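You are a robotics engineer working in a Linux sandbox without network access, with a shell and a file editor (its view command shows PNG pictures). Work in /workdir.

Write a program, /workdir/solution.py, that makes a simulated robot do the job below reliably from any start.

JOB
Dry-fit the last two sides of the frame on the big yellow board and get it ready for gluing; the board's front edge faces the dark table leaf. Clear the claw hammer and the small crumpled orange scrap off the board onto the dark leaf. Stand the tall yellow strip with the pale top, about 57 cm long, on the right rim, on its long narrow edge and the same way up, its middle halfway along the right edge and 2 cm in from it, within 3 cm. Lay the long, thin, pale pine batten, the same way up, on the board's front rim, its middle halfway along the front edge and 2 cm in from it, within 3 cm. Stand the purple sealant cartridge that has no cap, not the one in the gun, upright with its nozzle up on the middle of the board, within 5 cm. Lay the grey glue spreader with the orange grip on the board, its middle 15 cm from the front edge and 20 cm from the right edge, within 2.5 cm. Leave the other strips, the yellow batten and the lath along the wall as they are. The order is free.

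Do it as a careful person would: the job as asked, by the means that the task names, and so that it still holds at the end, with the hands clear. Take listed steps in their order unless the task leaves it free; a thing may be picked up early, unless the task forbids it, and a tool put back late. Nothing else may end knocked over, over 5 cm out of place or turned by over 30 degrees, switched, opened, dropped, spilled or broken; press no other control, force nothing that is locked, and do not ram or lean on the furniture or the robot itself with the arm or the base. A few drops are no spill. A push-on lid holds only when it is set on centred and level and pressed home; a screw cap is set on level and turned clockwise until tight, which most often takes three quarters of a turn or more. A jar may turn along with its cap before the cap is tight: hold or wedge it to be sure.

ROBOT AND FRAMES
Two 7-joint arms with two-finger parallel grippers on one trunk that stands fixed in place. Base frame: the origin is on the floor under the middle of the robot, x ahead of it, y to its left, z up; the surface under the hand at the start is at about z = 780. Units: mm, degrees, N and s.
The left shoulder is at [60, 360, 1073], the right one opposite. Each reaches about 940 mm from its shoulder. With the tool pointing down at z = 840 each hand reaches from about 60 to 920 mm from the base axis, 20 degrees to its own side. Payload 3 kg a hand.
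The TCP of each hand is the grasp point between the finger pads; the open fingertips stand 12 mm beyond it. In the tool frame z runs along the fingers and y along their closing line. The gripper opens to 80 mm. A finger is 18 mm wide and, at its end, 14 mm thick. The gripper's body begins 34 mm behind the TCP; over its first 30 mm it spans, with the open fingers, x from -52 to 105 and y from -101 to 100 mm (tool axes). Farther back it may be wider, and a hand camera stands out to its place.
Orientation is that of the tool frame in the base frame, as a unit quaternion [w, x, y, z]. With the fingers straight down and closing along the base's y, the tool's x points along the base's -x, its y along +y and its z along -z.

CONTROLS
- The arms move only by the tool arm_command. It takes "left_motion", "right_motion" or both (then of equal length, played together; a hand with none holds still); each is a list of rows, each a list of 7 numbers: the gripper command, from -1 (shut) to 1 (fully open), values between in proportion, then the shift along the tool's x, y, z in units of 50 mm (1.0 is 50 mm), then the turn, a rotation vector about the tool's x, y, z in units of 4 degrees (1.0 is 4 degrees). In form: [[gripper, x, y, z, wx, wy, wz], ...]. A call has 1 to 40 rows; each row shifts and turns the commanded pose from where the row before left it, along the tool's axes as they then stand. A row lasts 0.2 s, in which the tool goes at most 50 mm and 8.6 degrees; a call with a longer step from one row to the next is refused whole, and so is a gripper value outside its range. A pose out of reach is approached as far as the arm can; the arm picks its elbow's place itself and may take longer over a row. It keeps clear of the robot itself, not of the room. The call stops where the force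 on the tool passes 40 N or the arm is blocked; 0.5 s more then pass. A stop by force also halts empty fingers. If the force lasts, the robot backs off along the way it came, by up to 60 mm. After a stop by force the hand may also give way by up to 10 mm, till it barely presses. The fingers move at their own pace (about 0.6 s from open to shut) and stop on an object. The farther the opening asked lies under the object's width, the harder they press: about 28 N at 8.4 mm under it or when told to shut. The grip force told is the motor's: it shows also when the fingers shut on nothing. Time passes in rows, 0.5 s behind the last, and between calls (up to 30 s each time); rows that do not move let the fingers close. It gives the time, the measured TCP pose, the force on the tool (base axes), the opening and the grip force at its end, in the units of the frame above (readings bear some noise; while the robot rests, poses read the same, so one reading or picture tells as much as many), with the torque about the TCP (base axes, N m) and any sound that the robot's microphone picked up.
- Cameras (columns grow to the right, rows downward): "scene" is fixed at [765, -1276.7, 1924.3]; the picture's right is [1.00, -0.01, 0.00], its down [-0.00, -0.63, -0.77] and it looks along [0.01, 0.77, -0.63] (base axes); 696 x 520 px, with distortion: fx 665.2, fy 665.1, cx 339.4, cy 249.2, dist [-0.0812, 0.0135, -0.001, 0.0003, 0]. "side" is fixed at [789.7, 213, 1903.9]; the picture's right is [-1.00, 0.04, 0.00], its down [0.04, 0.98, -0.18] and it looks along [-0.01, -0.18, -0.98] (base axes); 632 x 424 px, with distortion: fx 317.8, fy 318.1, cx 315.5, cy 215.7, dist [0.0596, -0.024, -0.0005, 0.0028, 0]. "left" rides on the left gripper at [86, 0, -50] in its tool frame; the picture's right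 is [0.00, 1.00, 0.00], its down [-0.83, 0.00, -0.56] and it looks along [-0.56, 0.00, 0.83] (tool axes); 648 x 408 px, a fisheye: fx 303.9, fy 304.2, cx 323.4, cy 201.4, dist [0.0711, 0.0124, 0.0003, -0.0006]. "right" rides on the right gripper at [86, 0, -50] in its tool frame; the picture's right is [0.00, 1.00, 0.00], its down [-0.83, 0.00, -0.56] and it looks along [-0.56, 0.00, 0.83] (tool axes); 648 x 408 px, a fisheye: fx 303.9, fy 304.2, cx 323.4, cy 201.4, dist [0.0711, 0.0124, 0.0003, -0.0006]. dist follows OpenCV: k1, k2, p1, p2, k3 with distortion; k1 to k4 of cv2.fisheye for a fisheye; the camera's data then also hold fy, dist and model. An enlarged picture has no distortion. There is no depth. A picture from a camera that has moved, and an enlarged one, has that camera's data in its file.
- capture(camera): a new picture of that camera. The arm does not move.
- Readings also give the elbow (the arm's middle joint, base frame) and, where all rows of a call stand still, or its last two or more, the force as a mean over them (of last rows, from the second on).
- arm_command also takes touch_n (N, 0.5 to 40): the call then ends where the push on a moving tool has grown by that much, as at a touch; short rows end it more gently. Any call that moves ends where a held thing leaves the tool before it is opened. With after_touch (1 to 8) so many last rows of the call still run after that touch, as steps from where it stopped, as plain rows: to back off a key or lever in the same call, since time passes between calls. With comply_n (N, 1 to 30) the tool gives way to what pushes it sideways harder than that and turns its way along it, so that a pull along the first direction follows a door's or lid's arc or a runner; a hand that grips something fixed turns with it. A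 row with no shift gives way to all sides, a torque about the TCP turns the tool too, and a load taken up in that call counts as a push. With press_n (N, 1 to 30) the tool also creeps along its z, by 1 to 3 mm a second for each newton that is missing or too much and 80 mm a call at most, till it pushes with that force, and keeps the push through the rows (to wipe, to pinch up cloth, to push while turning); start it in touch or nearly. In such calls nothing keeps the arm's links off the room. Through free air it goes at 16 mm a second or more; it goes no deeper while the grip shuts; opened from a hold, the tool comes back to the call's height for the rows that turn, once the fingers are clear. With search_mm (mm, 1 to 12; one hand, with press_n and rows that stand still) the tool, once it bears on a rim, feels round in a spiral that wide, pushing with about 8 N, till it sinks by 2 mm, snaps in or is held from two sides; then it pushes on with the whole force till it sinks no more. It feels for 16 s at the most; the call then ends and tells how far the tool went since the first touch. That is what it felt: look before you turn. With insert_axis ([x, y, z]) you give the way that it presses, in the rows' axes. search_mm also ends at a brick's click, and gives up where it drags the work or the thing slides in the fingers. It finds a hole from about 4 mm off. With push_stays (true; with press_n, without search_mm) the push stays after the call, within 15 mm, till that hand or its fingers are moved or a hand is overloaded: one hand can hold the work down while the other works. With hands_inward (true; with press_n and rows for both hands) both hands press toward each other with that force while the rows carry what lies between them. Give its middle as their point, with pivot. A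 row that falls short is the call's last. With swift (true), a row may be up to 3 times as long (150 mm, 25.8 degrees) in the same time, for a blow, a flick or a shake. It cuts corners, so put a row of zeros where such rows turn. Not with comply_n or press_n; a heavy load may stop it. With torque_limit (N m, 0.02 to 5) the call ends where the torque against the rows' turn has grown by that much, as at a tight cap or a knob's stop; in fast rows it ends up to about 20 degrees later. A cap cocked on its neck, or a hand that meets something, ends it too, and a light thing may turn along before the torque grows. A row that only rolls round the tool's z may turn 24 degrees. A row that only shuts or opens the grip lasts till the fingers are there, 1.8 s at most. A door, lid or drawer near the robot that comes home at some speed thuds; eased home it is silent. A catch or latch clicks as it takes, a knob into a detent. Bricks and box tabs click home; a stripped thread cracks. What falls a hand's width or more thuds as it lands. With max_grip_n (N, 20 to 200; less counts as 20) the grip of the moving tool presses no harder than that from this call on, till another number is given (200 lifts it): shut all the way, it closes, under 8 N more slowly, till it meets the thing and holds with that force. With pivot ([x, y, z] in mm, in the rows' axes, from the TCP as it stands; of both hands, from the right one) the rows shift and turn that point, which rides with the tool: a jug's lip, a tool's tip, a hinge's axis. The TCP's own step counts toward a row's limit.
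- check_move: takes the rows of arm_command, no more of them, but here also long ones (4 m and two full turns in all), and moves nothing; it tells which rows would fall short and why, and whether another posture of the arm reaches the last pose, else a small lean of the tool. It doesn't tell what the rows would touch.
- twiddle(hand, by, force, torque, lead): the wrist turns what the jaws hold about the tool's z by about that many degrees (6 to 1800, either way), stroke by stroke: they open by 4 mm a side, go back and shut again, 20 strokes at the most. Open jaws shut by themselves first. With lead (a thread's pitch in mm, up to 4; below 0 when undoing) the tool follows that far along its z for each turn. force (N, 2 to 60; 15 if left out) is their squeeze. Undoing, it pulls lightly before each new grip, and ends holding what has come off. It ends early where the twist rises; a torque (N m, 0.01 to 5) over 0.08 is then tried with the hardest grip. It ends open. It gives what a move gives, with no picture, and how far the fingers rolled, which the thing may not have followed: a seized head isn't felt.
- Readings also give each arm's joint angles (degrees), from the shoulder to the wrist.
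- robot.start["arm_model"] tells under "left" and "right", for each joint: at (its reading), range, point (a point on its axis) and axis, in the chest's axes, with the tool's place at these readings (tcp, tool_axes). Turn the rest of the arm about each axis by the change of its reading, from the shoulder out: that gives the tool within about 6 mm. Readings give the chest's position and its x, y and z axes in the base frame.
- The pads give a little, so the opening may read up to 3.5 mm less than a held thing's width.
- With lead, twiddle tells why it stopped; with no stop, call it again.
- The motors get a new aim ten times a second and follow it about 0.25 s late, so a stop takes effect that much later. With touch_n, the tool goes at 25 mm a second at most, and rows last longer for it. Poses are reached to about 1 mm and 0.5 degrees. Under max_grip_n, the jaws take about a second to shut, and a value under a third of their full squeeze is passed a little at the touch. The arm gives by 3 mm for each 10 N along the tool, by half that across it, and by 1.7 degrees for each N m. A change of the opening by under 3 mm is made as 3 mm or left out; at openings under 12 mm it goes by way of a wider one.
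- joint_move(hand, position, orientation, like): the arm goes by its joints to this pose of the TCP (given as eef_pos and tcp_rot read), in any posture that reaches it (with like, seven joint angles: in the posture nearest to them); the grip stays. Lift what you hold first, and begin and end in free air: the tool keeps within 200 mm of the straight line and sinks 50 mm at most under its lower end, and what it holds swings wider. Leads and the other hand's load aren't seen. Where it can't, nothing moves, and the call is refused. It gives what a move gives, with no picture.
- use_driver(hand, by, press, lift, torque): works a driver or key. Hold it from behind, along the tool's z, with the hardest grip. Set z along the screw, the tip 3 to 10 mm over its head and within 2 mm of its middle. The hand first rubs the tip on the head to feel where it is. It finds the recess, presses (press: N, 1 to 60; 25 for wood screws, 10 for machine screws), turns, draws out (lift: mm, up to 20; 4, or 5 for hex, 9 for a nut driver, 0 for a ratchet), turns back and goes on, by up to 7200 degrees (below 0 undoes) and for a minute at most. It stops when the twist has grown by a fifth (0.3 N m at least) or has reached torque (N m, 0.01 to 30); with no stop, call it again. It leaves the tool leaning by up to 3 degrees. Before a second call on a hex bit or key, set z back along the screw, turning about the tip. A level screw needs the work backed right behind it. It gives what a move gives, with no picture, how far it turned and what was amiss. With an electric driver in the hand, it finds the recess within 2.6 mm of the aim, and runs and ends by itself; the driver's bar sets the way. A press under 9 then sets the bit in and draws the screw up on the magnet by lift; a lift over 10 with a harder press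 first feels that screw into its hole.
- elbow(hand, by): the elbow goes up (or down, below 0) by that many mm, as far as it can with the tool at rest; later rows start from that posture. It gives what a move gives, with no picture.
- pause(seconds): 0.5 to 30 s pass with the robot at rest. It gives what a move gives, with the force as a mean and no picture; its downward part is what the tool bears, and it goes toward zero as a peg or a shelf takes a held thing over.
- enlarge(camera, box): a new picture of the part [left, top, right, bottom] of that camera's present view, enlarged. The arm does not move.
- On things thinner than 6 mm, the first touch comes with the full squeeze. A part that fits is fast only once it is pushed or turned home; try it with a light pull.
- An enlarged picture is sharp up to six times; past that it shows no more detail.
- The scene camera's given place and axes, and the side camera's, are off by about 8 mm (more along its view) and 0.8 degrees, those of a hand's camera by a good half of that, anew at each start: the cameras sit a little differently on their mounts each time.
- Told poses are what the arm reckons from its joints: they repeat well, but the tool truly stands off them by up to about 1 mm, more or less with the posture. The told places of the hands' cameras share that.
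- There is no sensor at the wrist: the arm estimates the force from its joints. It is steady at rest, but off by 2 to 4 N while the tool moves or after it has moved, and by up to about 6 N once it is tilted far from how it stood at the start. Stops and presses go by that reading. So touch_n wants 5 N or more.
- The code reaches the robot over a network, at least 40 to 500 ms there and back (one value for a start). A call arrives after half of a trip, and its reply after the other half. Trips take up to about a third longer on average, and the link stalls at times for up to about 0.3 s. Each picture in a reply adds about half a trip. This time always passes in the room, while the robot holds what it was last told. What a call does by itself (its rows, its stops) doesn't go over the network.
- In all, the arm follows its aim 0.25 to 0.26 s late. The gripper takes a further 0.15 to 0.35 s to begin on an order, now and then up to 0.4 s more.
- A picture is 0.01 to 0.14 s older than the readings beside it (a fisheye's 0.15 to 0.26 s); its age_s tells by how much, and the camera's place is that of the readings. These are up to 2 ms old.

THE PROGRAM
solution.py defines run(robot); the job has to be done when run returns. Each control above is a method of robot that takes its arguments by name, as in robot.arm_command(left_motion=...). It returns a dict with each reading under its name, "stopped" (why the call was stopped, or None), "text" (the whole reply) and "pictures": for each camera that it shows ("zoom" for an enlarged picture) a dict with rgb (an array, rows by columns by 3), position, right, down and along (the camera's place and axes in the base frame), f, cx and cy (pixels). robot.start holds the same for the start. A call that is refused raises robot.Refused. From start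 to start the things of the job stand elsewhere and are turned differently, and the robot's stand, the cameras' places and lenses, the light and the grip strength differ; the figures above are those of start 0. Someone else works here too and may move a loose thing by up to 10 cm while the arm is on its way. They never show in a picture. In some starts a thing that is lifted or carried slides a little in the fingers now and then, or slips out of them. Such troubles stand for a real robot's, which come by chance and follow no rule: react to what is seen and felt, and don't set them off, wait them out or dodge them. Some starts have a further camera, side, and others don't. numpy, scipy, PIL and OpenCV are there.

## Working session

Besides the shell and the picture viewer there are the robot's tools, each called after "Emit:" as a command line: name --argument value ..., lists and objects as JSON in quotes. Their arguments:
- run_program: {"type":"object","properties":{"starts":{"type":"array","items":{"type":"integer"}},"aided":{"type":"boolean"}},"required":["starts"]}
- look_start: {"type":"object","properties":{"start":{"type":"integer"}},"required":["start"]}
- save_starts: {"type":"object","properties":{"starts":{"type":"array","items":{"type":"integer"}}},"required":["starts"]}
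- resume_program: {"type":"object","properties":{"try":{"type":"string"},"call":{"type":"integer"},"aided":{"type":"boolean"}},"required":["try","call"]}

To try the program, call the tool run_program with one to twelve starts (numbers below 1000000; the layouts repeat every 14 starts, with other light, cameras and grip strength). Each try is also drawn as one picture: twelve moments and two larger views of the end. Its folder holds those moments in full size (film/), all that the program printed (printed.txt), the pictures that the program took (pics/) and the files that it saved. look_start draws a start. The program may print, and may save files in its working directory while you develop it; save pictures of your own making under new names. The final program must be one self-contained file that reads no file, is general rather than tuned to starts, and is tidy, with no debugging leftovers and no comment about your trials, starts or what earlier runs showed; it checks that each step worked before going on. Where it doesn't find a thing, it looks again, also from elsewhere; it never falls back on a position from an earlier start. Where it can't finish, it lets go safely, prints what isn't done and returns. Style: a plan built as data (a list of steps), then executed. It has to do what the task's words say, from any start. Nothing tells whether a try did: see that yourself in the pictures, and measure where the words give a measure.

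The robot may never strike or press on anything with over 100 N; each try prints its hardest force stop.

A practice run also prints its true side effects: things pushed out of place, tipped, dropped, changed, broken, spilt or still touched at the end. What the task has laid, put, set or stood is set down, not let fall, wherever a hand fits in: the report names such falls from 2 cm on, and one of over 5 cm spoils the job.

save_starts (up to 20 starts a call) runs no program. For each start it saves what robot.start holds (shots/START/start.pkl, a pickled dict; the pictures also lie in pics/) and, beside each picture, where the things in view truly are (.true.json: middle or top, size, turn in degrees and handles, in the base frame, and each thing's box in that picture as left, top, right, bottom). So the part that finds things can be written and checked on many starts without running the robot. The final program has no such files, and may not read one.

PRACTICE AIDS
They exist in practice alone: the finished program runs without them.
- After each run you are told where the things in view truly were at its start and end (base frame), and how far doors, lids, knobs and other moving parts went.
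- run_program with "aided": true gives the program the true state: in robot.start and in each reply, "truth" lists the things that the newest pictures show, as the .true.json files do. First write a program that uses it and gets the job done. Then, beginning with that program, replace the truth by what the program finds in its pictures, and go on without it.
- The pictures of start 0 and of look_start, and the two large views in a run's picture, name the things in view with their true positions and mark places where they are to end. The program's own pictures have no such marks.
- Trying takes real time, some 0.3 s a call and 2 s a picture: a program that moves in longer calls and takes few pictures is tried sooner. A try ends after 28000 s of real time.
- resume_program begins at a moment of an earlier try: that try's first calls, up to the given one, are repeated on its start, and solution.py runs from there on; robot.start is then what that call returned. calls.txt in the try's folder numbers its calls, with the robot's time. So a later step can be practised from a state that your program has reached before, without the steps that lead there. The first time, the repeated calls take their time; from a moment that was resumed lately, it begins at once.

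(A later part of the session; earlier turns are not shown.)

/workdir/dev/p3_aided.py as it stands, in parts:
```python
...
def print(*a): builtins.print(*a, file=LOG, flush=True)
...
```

View /tmp/a.png

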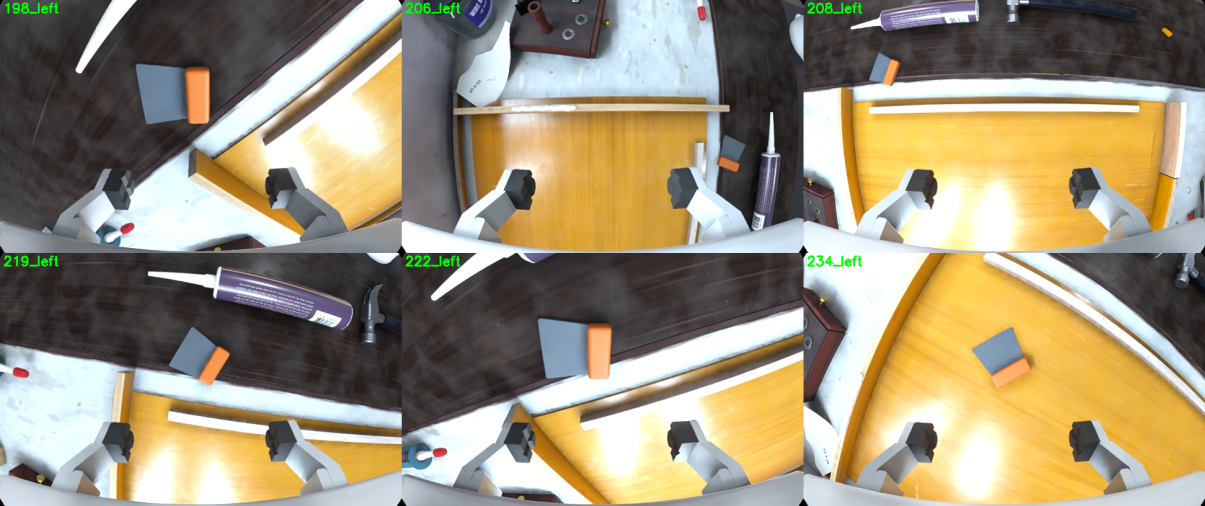

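Emit:
run_program --starts '[712864,430975,98950,254071,881021,57337,603686,176403,934580,389905]'

```text
start 712864: the program ran to its end; ended at 575 s after 211 calls; force stops 0; side effects: none; picture: runs/036_start712864/film.png
truly, at the start (base frame, mm): claw hammer middle [733.0, 167.0, 798.0], turned -129.0 degrees; dark table leaf top [379.0, 300.0, 780.0], turned -90.0 degrees; creased film scrap middle [895.0, 260.0, 789.0], its own corners [[875.0, 273.0, 784.0], [889.0, 237.0, 784.0], [915.0, 247.0, 784.0], [902.0, 283.0, 784.0]], 82% lying open; yellow frame strip middle [849.0, 308.0, 810.0], turned 176.0 degrees; right rim strip on the yellow board top [822.0, -118.0, 784.0], turned -90.0 degrees; thin pine batten middle [859.0, 47.0, 797.0], turned -157.0 degrees; front rim on the yellow board top [583.0, 260.0, 784.0], turned -90.0 degrees; sealant cartridge middle [805.0, -173.0, 803.0], turned -94.0 degrees; yellow board top [823.0, 260.0, 784.0], turned -90.0 degrees; plastic glue spreader middle [440.0, -22.0, 787.0], turned 176.0 degrees; red nozzle cap middle [566.0, -324.0, 808.0], turned -180.0 degrees; washer middle [825.0, -285.0, 827.0], turned -90.0 degrees; yellow board middle [823.0, 260.0, 782.0], turned -90.0 degrees; washer middle [849.0, -255.0, 827.0], turned -90.0 degrees; nut middle [835.0, -330.0, 830.0], turned -70.0 degrees; loaded sealant cartridge middle [567.0, -476.0, 808.0], turned -180.0 degrees
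truly, at the end (base frame, mm): claw hammer middle [385.0, 420.0, 794.0], turned 90.0 degrees; dark table leaf top [379.0, 300.0, 780.0], turned -90.0 degrees; creased film scrap middle [381.0, 688.0, 786.0], its own corners [[379.0, 673.0, 780.0], [386.0, 675.0, 780.0], [382.0, 703.0, 780.0], [376.0, 701.0, 780.0]], 17% lying open; yellow frame strip middle [825.0, -116.0, 804.0], turned 0.0 degrees; right rim strip on the yellow board top [822.0, -118.0, 784.0], turned -90.0 degrees; thin pine batten middle [583.0, 260.0, 791.0], turned -90.0 degrees; front rim on the yellow board top [583.0, 260.0, 784.0], turned -90.0 degrees; sealant cartridge middle [823.0, 259.0, 942.0], turned 52.0 degrees; yellow board top [823.0, 260.0, 784.0], turned -90.0 degrees; plastic glue spreader middle [714.0, 60.0, 791.0], turned -180.0 degrees; gun trigger middle [501.0, -650.0, 800.0], turned to -0.0 degrees (shut 0.0, open 26.0); caulking gun middle [517.0, -568.0, 802.0], turned 90.0 degrees; gun push rod middle [567.0, -700.0, 809.0], slid to 0.0 (shut -40.0, open 150.0); gun release tab middle [582.0, -708.0, 811.0], turned to -0.0 degrees (shut 0.0, open 18.0); loaded sealant cartridge middle [567.0, -476.0, 808.0], turned -180.0 degrees; short chipboard strip middle [653.0, 673.0, 808.0], turned 180.0 degrees
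truly, parts that move: gun trigger turns from 0 (shut) to 26 (open) degrees: -0 at the start, -0 to -0 on the way, -0 at the end; gun push rod slides from -40 (shut) to 150 (open) mm: 0 at the start, 0 to 0 on the way, 0 at the end; gun release tab turns from 0 (shut) to 18 (open) degrees: -0 at the start, -0 to -0 on the way, -0 at the end; desk stand drawer slides from 0 (shut) to 100 (open) mm: 0 at the start, 0 to 0 on the way, 0 at the end; left clip handle turns from 0 (shut) to 142 (open) degrees: 0 at the start, 0 to 0 on the way, 0 at the end; right clip handle turns from 0 (shut) to 142 (open) degrees: 0 at the start, 0 to 0 on the way, 0 at the end; cartridge piston slides from 0 (shut) to 107 (open) mm: 0 at the start, 0 to 0 on the way, 0 at the end
Done: clear the hammer onto the leaf.
Done: take the cartridge away from the right rim.
Done: set the strip aside, so that it and the batten need not cross.
Done: clear the scrap onto the leaf.
Done: lay the batten on the front rim.
Done: stand the strip on the right rim.
Done: lay the spreader on the board.
Done: stand the cartridge on the middle of the board.

start 430975: the program ran to its end; ended at 679 s after 226 calls; force stops 0; side effects: none; picture: runs/036_start430975/film.png
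truly, at the start (base frame, mm): claw hammer middle [733.0, 67.0, 798.0], turned -129.0 degrees; dark table leaf top [379.0, 200.0, 780.0], turned -90.0 degrees; creased film scrap middle [895.0, 160.0, 789.0], its own corners [[875.0, 173.0, 784.0], [888.0, 137.0, 784.0], [915.0, 147.0, 784.0], [902.0, 183.0, 784.0]], 82% lying open; yellow frame strip middle [849.0, 208.0, 810.0], turned 176.0 degrees; right rim strip on the yellow board top [822.0, -218.0, 784.0], turned -90.0 degrees; thin pine batten middle [859.0, -53.0, 797.0], turned -157.0 degrees; front rim on the yellow board top [583.0, 160.0, 784.0], turned -90.0 degrees; sealant cartridge middle [805.0, -273.0, 803.0], turned -94.0 degrees; yellow board top [823.0, 160.0, 784.0], turned -90.0 degrees; plastic glue spreader middle [441.0, -204.0, 787.0], turned 49.0 degrees; yellow board middle [823.0, 160.0, 782.0], turned -90.0 degrees; red nozzle cap middle [566.0, -424.0, 808.0], turned -180.0 degrees; washer middle [825.0, -385.0, 827.0], turned -90.0 degrees; washer middle [849.0, -355.0, 827.0], turned -90.0 degrees; nut middle [835.0, -430.0, 830.0], turned -70.0 degrees; short chipboard strip middle [653.0, 573.0, 808.0], turned 180.0 degrees
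truly, at the end (base frame, mm): claw hammer middle [376.0, 423.0, 794.0], turned -91.0 degrees; dark table leaf top [379.0, 200.0, 780.0], turned -90.0 degrees; creased film scrap middle [405.0, 694.0, 786.0], its own corners [[402.0, 680.0, 780.0], [410.0, 681.0, 781.0], [408.0, 709.0, 780.0], [402.0, 707.0, 780.0]], 21% lying open; yellow frame strip middle [821.0, -216.0, 804.0], turned 0.0 degrees; right rim strip on the yellow board top [822.0, -218.0, 784.0], turned -90.0 degrees; thin pine batten middle [584.0, 162.0, 791.0], turned -90.0 degrees; front rim on the yellow board top [583.0, 160.0, 784.0], turned -90.0 degrees; sealant cartridge middle [823.0, 159.0, 941.0], turned 45.0 degrees; yellow board top [823.0, 160.0, 784.0], turned -90.0 degrees; plastic glue spreader middle [717.0, -45.0, 791.0], turned 60.0 degrees; gun trigger middle [501.0, -750.0, 800.0], turned to -0.0 degrees (shut 0.0, open 26.0); caulking gun middle [517.0, -668.0, 802.0], turned 90.0 degrees; loaded sealant cartridge middle [567.0, -576.0, 808.0], turned -180.0 degrees; gun push rod middle [567.0, -800.0, 809.0], slid to 0.0 (shut -40.0, open 150.0); gun release tab middle [582.0, -808.0, 811.0], turned to -0.0 degrees (shut 0.0, open 18.0); short chipboard strip middle [653.0, 573.0, 808.0], turned 180.0 degrees
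truly, parts that move: gun trigger turns from 0 (shut) to 26 (open) degrees: -0 at the start, -0 to -0 on the way, -0 at the end; gun push rod slides from -40 (shut) to 150 (open) mm: 0 at the start, 0 to 0 on the way, 0 at the end; gun release tab turns from 0 (shut) to 18 (open) degrees: -0 at the start, -0 to -0 on the way, -0 at the end; desk stand drawer slides from 0 (shut) to 100 (open) mm: 0 at the start, 0 to 0 on the way, 0 at the end; left clip handle turns from 0 (shut) to 142 (open) degrees: 0 at the start, 0 to 0 on the way, 0 at the end; right clip handle turns from 0 (shut) to 142 (open) degrees: 0 at the start, 0 to 0 on the way, 0 at the end
Done: clear the hammer onto the leaf.
Done: take the cartridge away from the right rim.
Done: set the strip aside, so that it and the batten need not cross.
Done: clear the scrap onto the leaf.
Done: lay the batten on the front rim.
Done: stand the strip on the right rim.
Done: lay the spreader on the board.
Done: stand the cartridge on the middle of the board.

start 98950: the program ran to its end; ended at 546 s after 207 calls; force stops 0; side effects: none; picture: runs/036_start98950/film.png
truly, at the start (base frame, mm): claw hammer middle [733.0, 167.0, 798.0], turned -129.0 degrees; dark table leaf top [379.0, 300.0, 780.0], turned -90.0 degrees; creased film scrap middle [895.0, 260.0, 789.0], its own corners [[875.0, 273.0, 784.0], [889.0, 237.0, 784.0], [915.0, 247.0, 784.0], [902.0, 283.0, 784.0]], 82% lying open; yellow frame strip middle [849.0, 308.0, 810.0], turned 176.0 degrees; right rim strip on the yellow board top [822.0, -118.0, 784.0], turned -90.0 degrees; thin pine batten middle [859.0, 47.0, 797.0], turned -157.0 degrees; front rim on the yellow board top [583.0, 260.0, 784.0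], turned -90.0 degrees; sealant cartridge middle [805.0, -173.0, 803.0], turned -94.0 degrees; yellow board top [823.0, 260.0, 784.0], turned -90.0 degrees; plastic glue spreader middle [440.0, -22.0, 787.0], turned 176.0 degrees; red nozzle cap middle [566.0, -324.0, 808.0], turned -180.0 degrees; washer middle [825.0, -285.0, 827.0], turned -90.0 degrees; washer middle [849.0, -255.0, 827.0], turned -90.0 degrees; nut middle [835.0, -330.0, 830.0], turned -70.0 degrees; desk stand drawer middle [850.0, -302.0, 798.0], slid to 0.0 (shut 0.0, open 100.0); wing nut middle [868.0, -346.0, 836.0], turned -30.0 degrees
truly, at the end (base frame, mm): claw hammer middle [384.0, 420.0, 794.0], turned 89.0 degrees; dark table leaf top [379.0, 300.0, 780.0], turned -90.0 degrees; creased film scrap middle [379.0, 690.0, 786.0], its own corners [[378.0, 675.0, 780.0], [383.0, 677.0, 781.0], [382.0, 704.0, 780.0], [375.0, 703.0, 780.0]], 19% lying open; yellow frame strip middle [825.0, -115.0, 804.0], turned 0.0 degrees; right rim strip on the yellow board top [822.0, -118.0, 784.0], turned -90.0 degrees; thin pine batten middle [582.0, 260.0, 791.0], turned -89.0 degrees; front rim on the yellow board top [583.0, 260.0, 784.0], turned -90.0 degrees; sealant cartridge middle [824.0, 258.0, 942.0], turned 52.0 degrees; yellow board top [823.0, 260.0, 784.0], turned -90.0 degrees; plastic glue spreader middle [715.0, 61.0, 791.0], turned -180.0 degrees; gun trigger middle [501.0, -650.0, 800.0], turned to -0.0 degrees (shut 0.0, open 26.0); caulking gun middle [517.0, -568.0, 802.0], turned 90.0 degrees; gun push rod middle [567.0, -700.0, 809.0], slid to 0.0 (shut -40.0, open 150.0); gun release tab middle [582.0, -708.0, 811.0], turned to -0.0 degrees (shut 0.0, open 18.0);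 loaded sealant cartridge middle [567.0, -476.0, 808.0], turned -180.0 degrees; short chipboard strip middle [653.0, 673.0, 808.0], turned 180.0 degrees
truly, parts that move: desk stand drawer slides from 0 (shut) to 100 (open) mm: 0 at the start, 0 to 0 on the way, 0 at the end; gun trigger turns from 0 (shut) to 26 (open) degrees: -0 at the start, -0 to -0 on the way, -0 at the end; gun push rod slides from -40 (shut) to 150 (open) mm: 0 at the start, 0 to 0 on the way, 0 at the end; gun release tab turns from 0 (shut) to 18 (open) degrees: -0 at the start, -0 to -0 on the way, -0 at the end; left clip handle turns from 0 (shut) to 142 (open) degrees: 0 at the start, 0 to 0 on the way, 0 at the end; right clip handle turns from 0 (shut) to 142 (open) degrees: 0 at the start, 0 to 0 on the way, 0 at the end; cartridge piston slides from 0 (shut) to 107 (open) mm: 0 at the start, 0 to 0 on the way, 0 at the end
Done: clear the hammer onto the leaf.
Done: take the cartridge away from the right rim.
Done: set the strip aside, so that it and the batten need not cross.
Done: clear the scrap onto the leaf.
Done: lay the batten on the front rim.
Done: stand the strip on the right rim.
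Done: lay the spreader on the board.
Done: stand the cartridge on the middle of the board.

start 254071: the program ran to its end; ended at 626 s after 218 calls; force stops 0; side effects: none; picture: runs/036_start254071/film.png
truly, at the start (base frame, mm): claw hammer middle [733.0, 67.0, 798.0], turned -129.0 degrees; dark table leaf top [379.0, 200.0, 780.0], turned -90.0 degrees; creased film scrap middle [895.0, 160.0, 789.0], its own corners [[875.0, 173.0, 784.0], [888.0, 137.0, 784.0], [915.0, 147.0, 784.0], [902.0, 183.0, 784.0]], 82% lying open; yellow frame strip middle [849.0, 208.0, 810.0], turned 176.0 degrees; right rim strip on the yellow board top [822.0, -218.0, 784.0], turned -90.0 degrees; thin pine batten middle [859.0, -53.0, 797.0], turned -157.0 degrees; front rim on the yellow board top [583.0, 160.0, 784.0], turned -90.0 degrees; sealant cartridge middle [805.0, -273.0, 803.0], turned -94.0 degrees; yellow board top [823.0, 160.0, 784.0], turned -90.0 degrees; plastic glue spreader middle [441.0, -204.0, 787.0], turned 49.0 degrees; red nozzle cap middle [566.0, -424.0, 808.0], turned -180.0 degrees; yellow board middle [823.0, 160.0, 782.0], turned -90.0 degrees; short chipboard strip middle [653.0, 573.0, 808.0], turned 180.0 degrees
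truly, at the end (base frame, mm): claw hammer middle [351.0, 424.0, 794.0], turned -90.0 degrees; dark table leaf top [379.0, 200.0, 780.0], turned -90.0 degrees; creased film scrap middle [381.0, 692.0, 786.0], its own corners [[392.0, 682.0, 780.0], [393.0, 688.0, 780.0], [370.0, 702.0, 780.0], [369.0, 696.0, 780.0]], 21% lying open; yellow frame strip middle [827.0, -216.0, 804.0], turned 0.0 degrees; right rim strip on the yellow board top [822.0, -218.0, 784.0], turned -90.0 degrees; thin pine batten middle [583.0, 162.0, 791.0], turned -89.0 degrees; front rim on the yellow board top [583.0, 160.0, 784.0], turned -90.0 degrees; sealant cartridge middle [821.0, 158.0, 941.0], turned 49.0 degrees; yellow board top [823.0, 160.0, 784.0], turned -90.0 degrees; plastic glue spreader middle [711.0, -42.0, 791.0], turned 60.0 degrees; gun trigger middle [501.0, -750.0, 800.0], turned to -0.0 degrees (shut 0.0, open 26.0); caulking gun middle [517.0, -668.0, 802.0], turned 90.0 degrees; loaded sealant cartridge middle [567.0, -576.0, 808.0], turned -180.0 degrees; gun push rod middle [567.0, -800.0, 809.0], slid to 0.0 (shut -40.0, open 150.0); gun release tab middle [582.0, -808.0, 811.0], turned to -0.0 degrees (shut 0.0, open 18.0); short chipboard strip middle [653.0, 573.0, 808.0], turned 180.0 degrees
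truly, parts that move: gun trigger turns from 0 (shut) to 26 (open) degrees: -0 at the start, -0 to -0 on the way, -0 at the end; gun push rod slides from -40 (shut) to 150 (open) mm: 0 at the start, 0 to 0 on the way, 0 at the end; gun release tab turns from 0 (shut) to 18 (open) degrees: -0 at the start, -0 to -0 on the way, -0 at the end; desk stand drawer slides from 0 (shut) to 100 (open) mm: 0 at the start, 0 to 0 on the way, 0 at the end; left clip handle turns from 0 (shut) to 142 (open) degrees: 0 at the start, 0 to 0 on the way, 0 at the end; right clip handle turns from 0 (shut) to 142 (open) degrees: 0 at the start, 0 to 0 on the way, 0 at the end; cartridge piston slides from 0 (shut) to 107 (open) mm: 0 at the start, 0 to 0 on the way, 0 at the end
Done: clear the hammer onto the leaf.
Done: take the cartridge away from the right rim.
Done: set the strip aside, so that it and the batten need not cross.
Done: clear the scrap onto the leaf.
Done: lay the batten on the front rim.
Done: stand the strip on the right rim.
Done: lay the spreader on the board.
Done: stand the cartridge on the middle of the board.

start 881021: the program ran to its end; ended at 682 s after 239 calls; force stops 0; side effects: none; picture: runs/036_start881021/film.png
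truly, at the start (base frame, mm): claw hammer middle [783.0, 67.0, 798.0], turned -129.0 degrees; dark table leaf top [429.0, 200.0, 780.0], turned -90.0 degrees; creased film scrap middle [945.0, 160.0, 789.0], its own corners [[925.0, 173.0, 784.0], [938.0, 137.0, 784.0], [965.0, 147.0, 784.0], [952.0, 183.0, 784.0]], 82% lying open; yellow frame strip middle [899.0, 208.0, 810.0], turned 176.0 degrees; right rim strip on the yellow board top [872.0, -218.0, 784.0], turned -90.0 degrees; thin pine batten middle [909.0, -53.0, 797.0], turned -157.0 degrees; front rim on the yellow board top [633.0, 160.0, 784.0], turned -90.0 degrees; sealant cartridge middle [855.0, -273.0, 803.0], turned -94.0 degrees; yellow board top [873.0, 160.0, 784.0], turned -90.0 degrees; plastic glue spreader middle [554.0, -191.0, 787.0], turned -165.0 degrees; red nozzle cap middle [616.0, -424.0, 808.0], turned -180.0 degrees; washer middle [875.0, -385.0, 827.0], turned -90.0 degrees; washer middle [899.0, -355.0, 827.0], turned -90.0 degrees; nut middle [885.0, -430.0, 830.0], turned -70.0 degrees; desk stand drawer middle [900.0, -402.0, 798.0], slid to 0.0 (shut 0.0, open 100.0); wing nut middle [918.0, -446.0, 836.0], turned -30.0 degrees
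truly, at the end (base frame, mm): claw hammer middle [401.0, 425.0, 794.0], turned -90.0 degrees; dark table leaf top [429.0, 200.0, 780.0], turned -90.0 degrees; creased film scrap middle [443.0, 698.0, 783.0], its own corners [[445.0, 680.0, 782.0], [437.0, 694.0, 780.0], [447.0, 719.0, 780.0], [437.0, 699.0, 788.0]], 34% lying open; yellow frame strip middle [876.0, -217.0, 804.0], turned -1.0 degrees; right rim strip on the yellow board top [873.0, -218.0, 784.0], turned -90.0 degrees; thin pine batten middle [634.0, 160.0, 791.0], turned -90.0 degrees; front rim on the yellow board top [633.0, 161.0, 784.0], turned -90.0 degrees; sealant cartridge middle [874.0, 159.0, 942.0], turned 46.0 degrees; yellow board top [873.0, 161.0, 784.0], turned -90.0 degrees; plastic glue spreader middle [760.0, -40.0, 791.0], turned 180.0 degrees; gun trigger middle [551.0, -750.0, 800.0], turned to -0.0 degrees (shut 0.0, open 26.0); caulking gun middle [567.0, -668.0, 802.0], turned 90.0 degrees; loaded sealant cartridge middle [617.0, -576.0, 808.0], turned -180.0 degrees; gun push rod middle [617.0, -800.0, 809.0], slid to 0.0 (shut -40.0, open 150.0); gun release tab middle [632.0, -808.0, 811.0], turned to -0.0 degrees (shut 0.0, open 18.0); red nozzle cap middle [616.0, -424.0, 808.0], turned -180.0 degrees
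truly, parts that move: desk stand drawer slides from 0 (shut) to 100 (open) mm: 0 at the start, 0 to 0 on the way, 0 at the end; gun trigger turns from 0 (shut) to 26 (open) degrees: -0 at the start, -0 to -0 on the way, -0 at the end; gun push rod slides from -40 (shut) to 150 (open) mm: 0 at the start, 0 to 0 on the way, 0 at the end; gun release tab turns from 0 (shut) to 18 (open) degrees: -0 at the start, -0 to -0 on the way, -0 at the end; left clip handle turns from 0 (shut) to 142 (open) degrees: 0 at the start, 0 to 0 on the way, 0 at the end; right clip handle turns from 0 (shut) to 142 (open) degrees: 0 at the start, 0 to 0 on the way, 0 at the end
Done: clear the hammer onto the leaf.
Done: take the cartridge away from the right rim.
Done: set the strip aside, so that it and the batten need not cross.
Done: clear the scrap onto the leaf.
Done: lay the batten on the front rim.
Done: stand the strip on the right rim.
Done: lay the spreader on the board.
Done: stand the cartridge on the middle of the board.

start 57337: the program ran to its end; ended at 612 s after 239 calls; force stops 0; side effects: none; picture: runs/036_start57337/film.png
truly, at the start (base frame, mm): claw hammer middle [783.0, 167.0, 798.0], turned -129.0 degrees; dark table leaf top [429.0, 300.0, 780.0], turned -90.0 degrees; creased film scrap middle [945.0, 260.0, 789.0], its own corners [[925.0, 273.0, 784.0], [939.0, 237.0, 784.0], [965.0, 247.0, 784.0], [952.0, 283.0, 784.0]], 82% lying open; yellow frame strip middle [899.0, 308.0, 810.0], turned 176.0 degrees; right rim strip on the yellow board top [872.0, -118.0, 784.0], turned -90.0 degrees; thin pine batten middle [909.0, 47.0, 797.0], turned -157.0 degrees; front rim on the yellow board top [633.0, 260.0, 784.0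], turned -90.0 degrees; sealant cartridge middle [855.0, -173.0, 803.0], turned -94.0 degrees; yellow board top [873.0, 260.0, 784.0], turned -90.0 degrees; plastic glue spreader middle [493.0, -313.0, 787.0], turned 67.0 degrees; red nozzle cap middle [616.0, -324.0, 808.0], turned -180.0 degrees; washer middle [875.0, -285.0, 827.0], turned -90.0 degrees; washer middle [899.0, -255.0, 827.0], turned -90.0 degrees; nut middle [885.0, -330.0, 830.0], turned -70.0 degrees; loaded sealant cartridge middle [617.0, -476.0, 808.0], turned -180.0 degrees; desk stand drawer middle [900.0, -302.0, 798.0], slid to 0.0 (shut 0.0, open 100.0)
truly, at the end (base frame, mm): claw hammer middle [426.0, 424.0, 794.0], turned -90.0 degrees; dark table leaf top [429.0, 300.0, 780.0], turned -90.0 degrees; creased film scrap middle [435.0, 691.0, 786.0], its own corners [[438.0, 676.0, 780.0], [442.0, 681.0, 780.0], [431.0, 706.0, 780.0], [427.0, 701.0, 780.0]], 20% lying open; yellow frame strip middle [867.0, -115.0, 804.0], turned 0.0 degrees; right rim strip on the yellow board top [872.0, -118.0, 784.0], turned -90.0 degrees; thin pine batten middle [634.0, 267.0, 791.0], turned -90.0 degrees; front rim on the yellow board top [633.0, 260.0, 784.0], turned -90.0 degrees; sealant cartridge middle [873.0, 261.0, 941.0], turned 50.0 degrees; yellow board top [873.0, 260.0, 784.0], turned -90.0 degrees; plastic glue spreader middle [768.0, 57.0, 791.0], turned 59.0 degrees; gun trigger middle [551.0, -650.0, 800.0], turned to -0.0 degrees (shut 0.0, open 26.0); caulking gun middle [567.0, -568.0, 802.0], turned 90.0 degrees; gun push rod middle [617.0, -700.0, 809.0], slid to 0.0 (shut -40.0, open 150.0); gun release tab middle [632.0, -708.0, 811.0], turned to -0.0 degrees (shut 0.0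, open 18.0); loaded sealant cartridge middle [617.0, -476.0, 808.0], turned -180.0 degrees; short chipboard strip middle [703.0, 673.0, 808.0], turned 180.0 degrees
truly, parts that move: desk stand drawer slides from 0 (shut) to 100 (open) mm: 0 at the start, 0 to 0 on the way, 0 at the end; gun trigger turns from 0 (shut) to 26 (open) degrees: -0 at the start, -0 to -0 on the way, -0 at the end; gun push rod slides from -40 (shut) to 150 (open) mm: 0 at the start, 0 to 0 on the way, 0 at the end; gun release tab turns from 0 (shut) to 18 (open) degrees: -0 at the start, -0 to -0 on the way, -0 at the end; left clip handle turns from 0 (shut) to 142 (open) degrees: 0 at the start, 0 to 0 on the way, 0 at the end; right clip handle turns from 0 (shut) to 142 (open) degrees: 0 at the start, 0 to 0 on the way, 0 at the end; first started nail slides from 0 (shut) to 21 (open) mm: 0 at the start, 0 to 0 on the way, 0 at the end; cartridge piston slides from 0 (shut) to 107 (open) mm: 0 at the start, 0 to 0 on the way, 0 at the end
Trying again to lay the spreader on the board: the left hand did not arrive (stopped in row 21 (left hand): the held thing left the tool; the commanded pose is now the measured one).
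Done: clear the hammer onto the leaf.
Done: take the cartridge away from the right rim.
Done: set the strip aside, so that it and the batten need not cross.
Done: clear the scrap onto the leaf.
Done: lay the batten on the front rim.
Done: stand the strip on the right rim.
Done: lay the spreader on the board.
Done: stand the cartridge on the middle of the board.

start 603686: the program ran to its end; ended at 663 s after 232 calls; force stops 0; side effects: none; picture: runs/036_start603686/film.png
truly, at the start (base frame, mm): claw hammer middle [733.0, 167.0, 798.0], turned -129.0 degrees; dark table leaf top [379.0, 300.0, 780.0], turned -90.0 degrees; creased film scrap middle [895.0, 260.0, 789.0], its own corners [[875.0, 273.0, 784.0], [889.0, 237.0, 784.0], [915.0, 247.0, 784.0], [902.0, 283.0, 784.0]], 82% lying open; yellow frame strip middle [849.0, 308.0, 810.0], turned 176.0 degrees; right rim strip on the yellow board top [822.0, -118.0, 784.0], turned -90.0 degrees; thin pine batten middle [859.0, 47.0, 797.0], turned -157.0 degrees; front rim on the yellow board top [583.0, 260.0, 784.0], turned -90.0 degrees; sealant cartridge middle [805.0, -173.0, 803.0], turned -94.0 degrees; yellow board top [823.0, 260.0, 784.0], turned -90.0 degrees; plastic glue spreader middle [482.0, -96.0, 787.0], turned 88.0 degrees; washer middle [825.0, -285.0, 827.0], turned -90.0 degrees; washer middle [849.0, -255.0, 827.0], turned -90.0 degrees; red nozzle cap middle [566.0, -324.0, 808.0], turned -180.0 degrees; nut middle [835.0, -330.0, 830.0], turned -70.0 degrees; desk stand drawer middle [850.0, -302.0, 798.0], slid to 0.0 (shut 0.0, open 100.0); wing nut middle [868.0, -346.0, 836.0], turned -30.0 degrees
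truly, at the end (base frame, mm): claw hammer middle [377.0, 424.0, 794.0], turned -90.0 degrees; dark table leaf top [379.0, 300.0, 780.0], turned -90.0 degrees; creased film scrap middle [383.0, 688.0, 786.0], its own corners [[378.0, 674.0, 780.0], [385.0, 674.0, 780.0], [387.0, 702.0, 780.0], [381.0, 701.0, 780.0]], 19% lying open; yellow frame strip middle [824.0, -115.0, 804.0], turned 0.0 degrees; right rim strip on the yellow board top [822.0, -118.0, 784.0], turned -90.0 degrees; thin pine batten middle [585.0, 263.0, 791.0], turned -90.0 degrees; front rim on the yellow board top [583.0, 260.0, 784.0], turned -90.0 degrees; sealant cartridge middle [825.0, 260.0, 941.0], turned 50.0 degrees; yellow board top [823.0, 260.0, 784.0], turned -90.0 degrees; plastic glue spreader middle [716.0, 57.0, 791.0], turned 149.0 degrees; gun trigger middle [501.0, -650.0, 800.0], turned to -0.0 degrees (shut 0.0, open 26.0); caulking gun middle [517.0, -568.0, 802.0], turned 90.0 degrees; gun push rod middle [567.0, -700.0, 809.0], slid to 0.0 (shut -40.0, open 150.0); gun release tab middle [582.0, -708.0, 811.0], turned to -0.0 degrees (shut 0.0, open 18.0); loaded sealant cartridge middle [567.0, -476.0, 808.0], turned -180.0 degrees; short chipboard strip middle [653.0, 673.0, 808.0], turned 180.0 degrees
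truly, parts that move: desk stand drawer slides from 0 (shut) to 100 (open) mm: 0 at the start, 0 to 0 on the way, 0 at the end; gun trigger turns from 0 (shut) to 26 (open) degrees: -0 at the start, -0 to -0 on the way, -0 at the end; gun push rod slides from -40 (shut) to 150 (open) mm: 0 at the start, 0 to 0 on the way, 0 at the end; gun release tab turns from 0 (shut) to 18 (open) degrees: -0 at the start, -0 to -0 on the way, -0 at the end; left clip handle turns from 0 (shut) to 142 (open) degrees: 0 at the start, 0 to 0 on the way, 0 at the end; right clip handle turns from 0 (shut) to 142 (open) degrees: 0 at the start, 0 to 0 on the way, 0 at the end; cartridge piston slides from 0 (shut) to 107 (open) mm: 0 at the start, 0 to 0 on the way, 0 at the end
Done: clear the hammer onto the leaf.
Done: take the cartridge away from the right rim.
Done: set the strip aside, so that it and the batten need not cross.
Done: clear the scrap onto the leaf.
Done: lay the batten on the front rim.
Done: stand the strip on the right rim.
Done: lay the spreader on the board.
Done: stand the cartridge on the middle of the board.

start 176403: the program ran to its end; ended at 578 s after 211 calls; force stops 0; side effects: none; picture: runs/036_start176403/film.png
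truly, at the start (base frame, mm): claw hammer middle [683.0, 117.0, 798.0], turned -129.0 degrees; dark table leaf top [329.0, 250.0, 780.0], turned -90.0 degrees; creased film scrap middle [845.0, 210.0, 789.0], its own corners [[825.0, 223.0, 784.0], [839.0, 187.0, 784.0], [865.0, 197.0, 784.0], [852.0, 233.0, 784.0]], 82% lying open; yellow frame strip middle [799.0, 258.0, 810.0], turned 176.0 degrees; right rim strip on the yellow board top [772.0, -168.0, 784.0], turned -90.0 degrees; thin pine batten middle [809.0, -3.0, 797.0], turned -157.0 degrees; front rim on the yellow board top [533.0, 210.0, 784.0], turned -90.0 degrees; sealant cartridge middle [755.0, -223.0, 803.0], turned -94.0 degrees; yellow board top [773.0, 210.0, 784.0], turned -90.0 degrees; plastic glue spreader middle [410.0, -108.0, 787.0], turned -114.0 degrees; red nozzle cap middle [516.0, -374.0, 808.0], turned -180.0 degrees; yellow board middle [773.0, 210.0, 782.0], turned -90.0 degrees; short chipboard strip middle [603.0, 623.0, 808.0], turned 180.0 degrees; washer middle [775.0, -335.0, 827.0], turned -90.0 degrees; washer middle [799.0, -305.0, 827.0], turned -90.0 degrees; nut middle [785.0, -380.0, 830.0], turned -70.0 degrees
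truly, at the end (base frame, mm): claw hammer middle [322.0, 419.0, 794.0], turned -90.0 degrees; dark table leaf top [329.0, 250.0, 780.0], turned -90.0 degrees; creased film scrap middle [326.0, 690.0, 786.0], its own corners [[338.0, 680.0, 780.0], [338.0, 686.0, 781.0], [315.0, 701.0, 780.0], [313.0, 694.0, 780.0]], 21% lying open; yellow frame strip middle [766.0, -166.0, 804.0], turned 0.0 degrees; right rim strip on the yellow board top [772.0, -168.0, 784.0], turned -90.0 degrees; thin pine batten middle [531.0, 212.0, 791.0], turned -90.0 degrees; front rim on the yellow board top [533.0, 210.0, 784.0], turned -90.0 degrees; sealant cartridge middle [765.0, 222.0, 941.0], turned 48.0 degrees; yellow board top [773.0, 210.0, 784.0], turned -90.0 degrees; plastic glue spreader middle [655.0, 13.0, 791.0], turned -122.0 degrees; gun trigger middle [451.0, -700.0, 800.0], turned to -0.0 degrees (shut 0.0, open 26.0); caulking gun middle [467.0, -618.0, 802.0], turned 90.0 degrees; loaded sealant cartridge middle [517.0, -526.0, 808.0], turned -180.0 degrees; gun push rod middle [517.0, -750.0, 809.0], slid to 0.0 (shut -40.0, open 150.0); gun release tab middle [532.0, -758.0, 811.0], turned to -0.0 degrees (shut 0.0, open 18.0); short chipboard strip middle [603.0, 623.0, 808.0], turned 180.0 degrees
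truly, parts that move: gun trigger turns from 0 (shut) to 26 (open) degrees: -0 at the start, -0 to -0 on the way, -0 at the end; gun push rod slides from -40 (shut) to 150 (open) mm: 0 at the start, 0 to 0 on the way, 0 at the end; gun release tab turns from 0 (shut) to 18 (open) degrees: -0 at the start, -0 to -0 on the way, -0 at the end; desk stand drawer slides from 0 (shut) to 100 (open) mm: 0 at the start, 0 to 0 on the way, 0 at the end; left clip handle turns from 0 (shut) to 142 (open) degrees: 0 at the start, 0 to 0 on the way, 0 at the end; right clip handle turns from 0 (shut) to 142 (open) degrees: 0 at the start, 0 to 0 on the way, 0 at the end; cartridge piston slides from 0 (shut) to 107 (open) mm: 0 at the start, 0 to 0 on the way, 0 at the end
Done: clear the hammer onto the leaf.
Done: take the cartridge away from the right rim.
Done: set the strip aside, so that it and the batten need not cross.
Done: clear the scrap onto the leaf.
Done: lay the batten on the front rim.
Done: stand the strip on the right rim.
Done: lay the spreader on the board.
Done: stand the cartridge on the middle of the board.

start 934580: the program ran to its end; ended at 586 s after 213 calls; force stops 0; side effects: none; picture: runs/036_start934580/film.png
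truly, at the start (base frame, mm): claw hammer middle [683.0, 67.0, 798.0], turned -129.0 degrees; dark table leaf top [329.0, 200.0, 780.0], turned -90.0 degrees; creased film scrap middle [845.0, 160.0, 789.0], its own corners [[825.0, 173.0, 784.0], [838.0, 137.0, 784.0], [865.0, 147.0, 784.0], [852.0, 183.0, 784.0]], 82% lying open; yellow frame strip middle [799.0, 208.0, 810.0], turned 176.0 degrees; right rim strip on the yellow board top [772.0, -218.0, 784.0], turned -90.0 degrees; thin pine batten middle [809.0, -53.0, 797.0], turned -157.0 degrees; front rim on the yellow board top [533.0, 160.0, 784.0], turned -90.0 degrees; sealant cartridge middle [755.0, -273.0, 803.0], turned -94.0 degrees; yellow board top [773.0, 160.0, 784.0], turned -90.0 degrees; plastic glue spreader middle [429.0, -102.0, 787.0], turned -81.0 degrees; red nozzle cap middle [516.0, -424.0, 808.0], turned -180.0 degrees; yellow board middle [773.0, 160.0, 782.0], turned -90.0 degrees; washer middle [775.0, -385.0, 827.0], turned -90.0 degrees; washer middle [799.0, -355.0, 827.0], turned -90.0 degrees; nut middle [785.0, -430.0, 830.0], turned -70.0 degrees; desk stand drawer middle [800.0, -402.0, 798.0], slid to 0.0 (shut 0.0, open 100.0)
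truly, at the end (base frame, mm): claw hammer middle [324.0, 423.0, 794.0], turned -90.0 degrees; dark table leaf top [329.0, 200.0, 780.0], turned -90.0 degrees; creased film scrap middle [331.0, 694.0, 781.0], its own corners [[342.0, 678.0, 781.0], [343.0, 690.0, 780.0], [315.0, 691.0, 780.0], [319.0, 692.0, 783.0]], 42% lying open; yellow frame strip middle [775.0, -216.0, 804.0], turned 0.0 degrees; right rim strip on the yellow board top [772.0, -218.0, 784.0], turned -90.0 degrees; thin pine batten middle [531.0, 164.0, 791.0], turned -90.0 degrees; front rim on the yellow board top [533.0, 161.0, 784.0], turned -90.0 degrees; sealant cartridge middle [774.0, 155.0, 942.0], turned 44.0 degrees; yellow board top [772.0, 161.0, 784.0], turned -90.0 degrees; plastic glue spreader middle [660.0, -40.0, 791.0], turned -90.0 degrees; caulking gun middle [467.0, -668.0, 802.0], turned 90.0 degrees; gun trigger middle [451.0, -750.0, 800.0], turned to -0.0 degrees (shut 0.0, open 26.0); loaded sealant cartridge middle [517.0, -576.0, 808.0], turned -180.0 degrees; gun push rod middle [517.0, -800.0, 809.0], slid to 0.0 (shut -40.0, open 150.0); gun release tab middle [532.0, -808.0, 811.0], turned to -0.0 degrees (shut 0.0, open 18.0); short chipboard strip middle [603.0, 573.0, 808.0], turned 180.0 degrees
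truly, parts that move: desk stand drawer slides from 0 (shut) to 100 (open) mm: 0 at the start, 0 to 0 on the way, 0 at the end; gun trigger turns from 0 (shut) to 26 (open) degrees: -0 at the start, -0 to -0 on the way, -0 at the end; gun release tab turns from 0 (shut) to 18 (open) degrees: -0 at the start, -0 to -0 on the way, -0 at the end; second started nail slides from 0 (shut) to 21 (open) mm: 0 at the start, 0 to 0 on the way, 0 at the end; left clip handle turns from 0 (shut) to 142 (open) degrees: 0 at the start, 0 to 0 on the way, 0 at the end; right clip handle turns from 0 (shut) to 142 (open) degrees: 0 at the start, 0 to 0 on the way, 0 at the end; third started nail slides from 0 (shut) to 21 (open) mm: 0 at the start, 0 to 0 on the way, 0 at the end; first started nail slides from 0 (shut) to 21 (open) mm: 0 at the start, 0 to 0 on the way, 0 at the end
Done: clear the hammer onto the leaf.
Done: take the cartridge away from the right rim.
Done: set the strip aside, so that it and the batten need not cross.
Done: clear the scrap onto the leaf.
Done: lay the batten on the front rim.
Done: stand the strip on the right rim.
Done: lay the spreader on the board.
Done: stand the cartridge on the middle of the board.

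start 389905: the program ran to its end; ended at 598 s after 238 calls; force stops 0; side effects: none; picture: runs/036_start389905/film.png
truly, at the start (base frame, mm): claw hammer middle [733.0, 117.0, 798.0], turned -129.0 degrees; dark table leaf top [379.0, 250.0, 780.0], turned -90.0 degrees; creased film scrap middle [895.0, 210.0, 789.0], its own corners [[875.0, 223.0, 784.0], [889.0, 187.0, 784.0], [915.0, 197.0, 784.0], [902.0, 233.0, 784.0]], 82% lying open; yellow frame strip middle [849.0, 258.0, 810.0], turned 176.0 degrees; right rim strip on the yellow board top [822.0, -168.0, 784.0], turned -90.0 degrees; thin pine batten middle [859.0, -3.0, 797.0], turned -157.0 degrees; front rim on the yellow board top [583.0, 210.0, 784.0], turned -90.0 degrees; sealant cartridge middle [805.0, -223.0, 803.0], turned -94.0 degrees; yellow board top [823.0, 210.0, 784.0], turned -90.0 degrees; plastic glue spreader middle [457.0, -128.0, 787.0], turned 80.0 degrees; red nozzle cap middle [566.0, -374.0, 808.0], turned -180.0 degrees; washer middle [825.0, -335.0, 827.0], turned -90.0 degrees; washer middle [849.0, -305.0, 827.0], turned -90.0 degrees; yellow board middle [823.0, 210.0, 782.0], turned -90.0 degrees; nut middle [835.0, -380.0, 830.0], turned -70.0 degrees; desk stand drawer middle [850.0, -352.0, 798.0], slid to 0.0 (shut 0.0, open 100.0)
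truly, at the end (base frame, mm): claw hammer middle [377.0, 419.0, 794.0], turned -90.0 degrees; dark table leaf top [379.0, 250.0, 780.0], turned -90.0 degrees; creased film scrap middle [386.0, 691.0, 786.0], its own corners [[389.0, 675.0, 780.0], [396.0, 682.0, 780.0], [381.0, 705.0, 780.0], [376.0, 700.0, 780.0]], 21% lying open; yellow frame strip middle [810.0, -166.0, 804.0], turned 0.0 degrees; right rim strip on the yellow board top [822.0, -168.0, 784.0], turned -90.0 degrees; thin pine batten middle [584.0, 213.0, 791.0], turned -90.0 degrees; front rim on the yellow board top [583.0, 210.0, 784.0], turned -90.0 degrees; sealant cartridge middle [824.0, 209.0, 941.0], turned 48.0 degrees; yellow board top [822.0, 210.0, 784.0], turned -90.0 degrees; plastic glue spreader middle [720.0, 10.0, 791.0], turned 91.0 degrees; gun trigger middle [501.0, -700.0, 800.0], turned to -0.0 degrees (shut 0.0, open 26.0); caulking gun middle [517.0, -618.0, 802.0], turned 90.0 degrees; loaded sealant cartridge middle [567.0, -526.0, 808.0], turned -180.0 degrees; gun push rod middle [567.0, -750.0, 809.0], slid to 0.0 (shut -40.0, open 150.0); gun release tab middle [582.0, -758.0, 811.0], turned to -0.0 degrees (shut 0.0, open 18.0); short chipboard strip middle [653.0, 623.0, 808.0], turned 180.0 degrees
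truly, parts that move: desk stand drawer slides from 0 (shut) to 100 (open) mm: 0 at the start, 0 to 0 on the way, 0 at the end; gun trigger turns from 0 (shut) to 26 (open) degrees: -0 at the start, -0 to -0 on the way, -0 at the end; gun push rod slides from -40 (shut) to 150 (open) mm: 0 at the start, 0 to 0 on the way, 0 at the end; gun release tab turns from 0 (shut) to 18 (open) degrees: -0 at the start, -0 to -0 on the way, -0 at the end; left clip handle turns from 0 (shut) to 142 (open) degrees: 0 at the start, 0 to 0 on the way, 0 at the end; right clip handle turns from 0 (shut) to 142 (open) degrees: 0 at the start, 0 to 0 on the way, 0 at the end
Trying again to clear the hammer onto the leaf: the right hand did not arrive (stopped in row 8 (right hand): the held thing left the tool; the commanded pose is now the measured one).
Done: clear the hammer onto the leaf.
Done: take the cartridge away from the right rim.
Done: set the strip aside, so that it and the batten need not cross.
Done: clear the scrap onto the leaf.
Done: lay the batten on the front rim.
Done: stand the strip on the right rim.
Done: lay the spreader on the board.
Done: stand the cartridge on the middle of the board.
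```

```bash
python -c "print([s%14 for s in [712864, 430975, 98950, 254071, 881021, 57337, 603686, 176403, 934580, 389905]])"; cmp /workdir/solution.py /tmp/final3.py && echo same
```

```text
[12, 13, 12, 13, 1, 7, 6, 3, 10, 5]
same
```

View /workdir/runs/036_start176403/film.png

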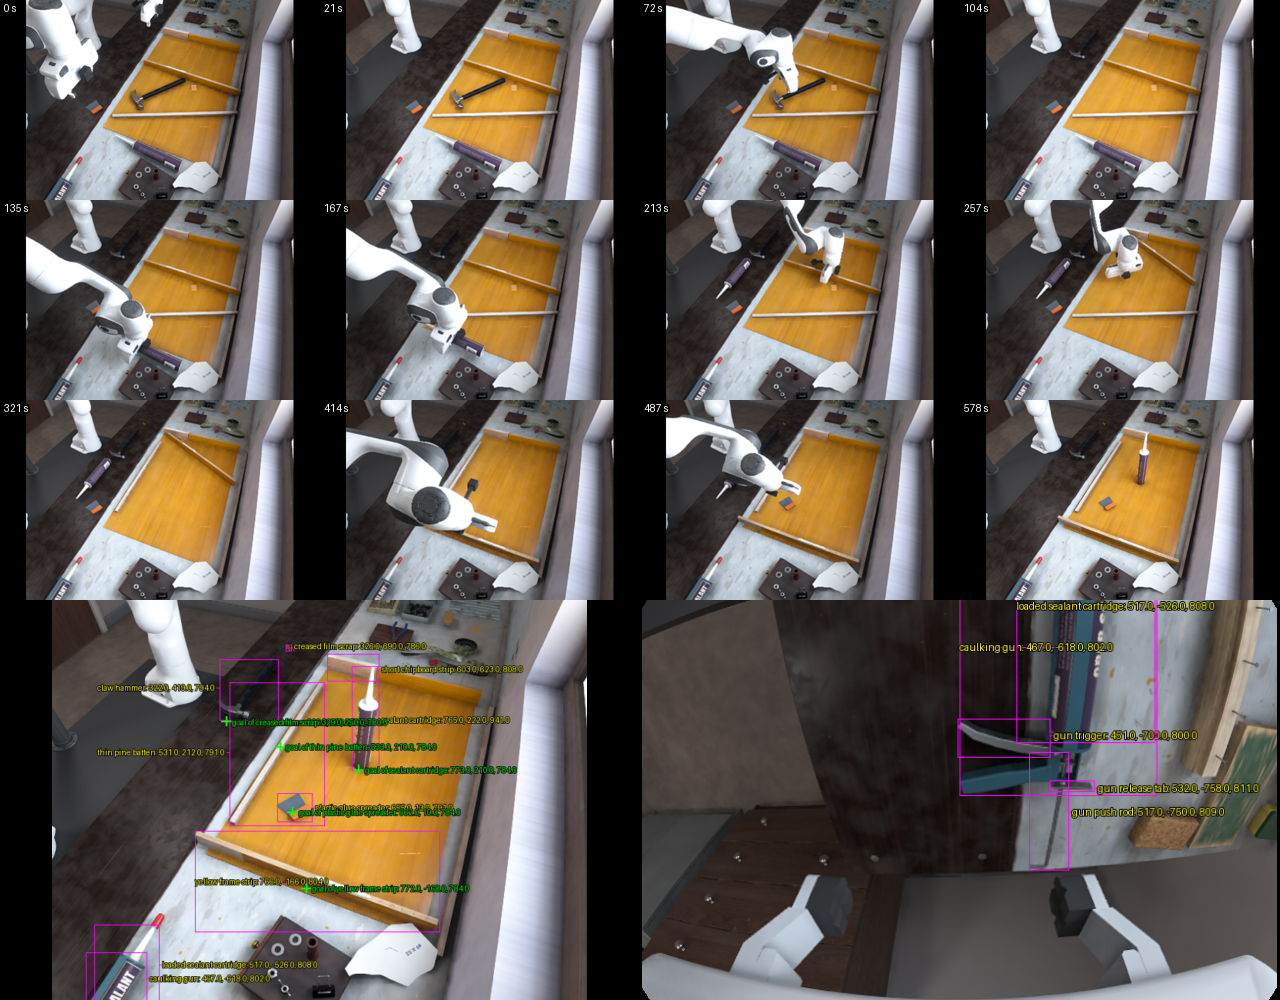

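```bash
cd /workdir; cmp solution.py runs/036_start176403/solution.py && echo "solution.py is the tested file"; grep -nE "hook|INJECT|pickle|truth|open\(" solution.py; tail -16 solution.py; grep -c "Trying again" runs/03[56]_*/printed.txt | grep -v ":0"
```

```text
solution.py is the tested file


def run(robot):
    job, done = Job(robot), {step.text: False for step in PLAN}
    try:
        job.survey()
        for step in PLAN:
            done[step.text] = False
            done[step.text] = job.achieve(step)
    except Trouble as trouble:
        print(f"Stopped: {trouble}.")
    for hand in HANDS:
        with contextlib.suppress(Trouble):
            job.arms.park(hand)
    for text, worked in done.items():
        print(f"{'Done' if worked else 'NOT DONE'}: {text}.")
runs/035_start15704/printed.txt:2
runs/035_start340169/printed.txt:1
runs/035_start48810/printed.txt:1
runs/035_start523538/printed.txt:1
runs/036_start389905/printed.txt:1
runs/036_start57337/printed.txt:1
```

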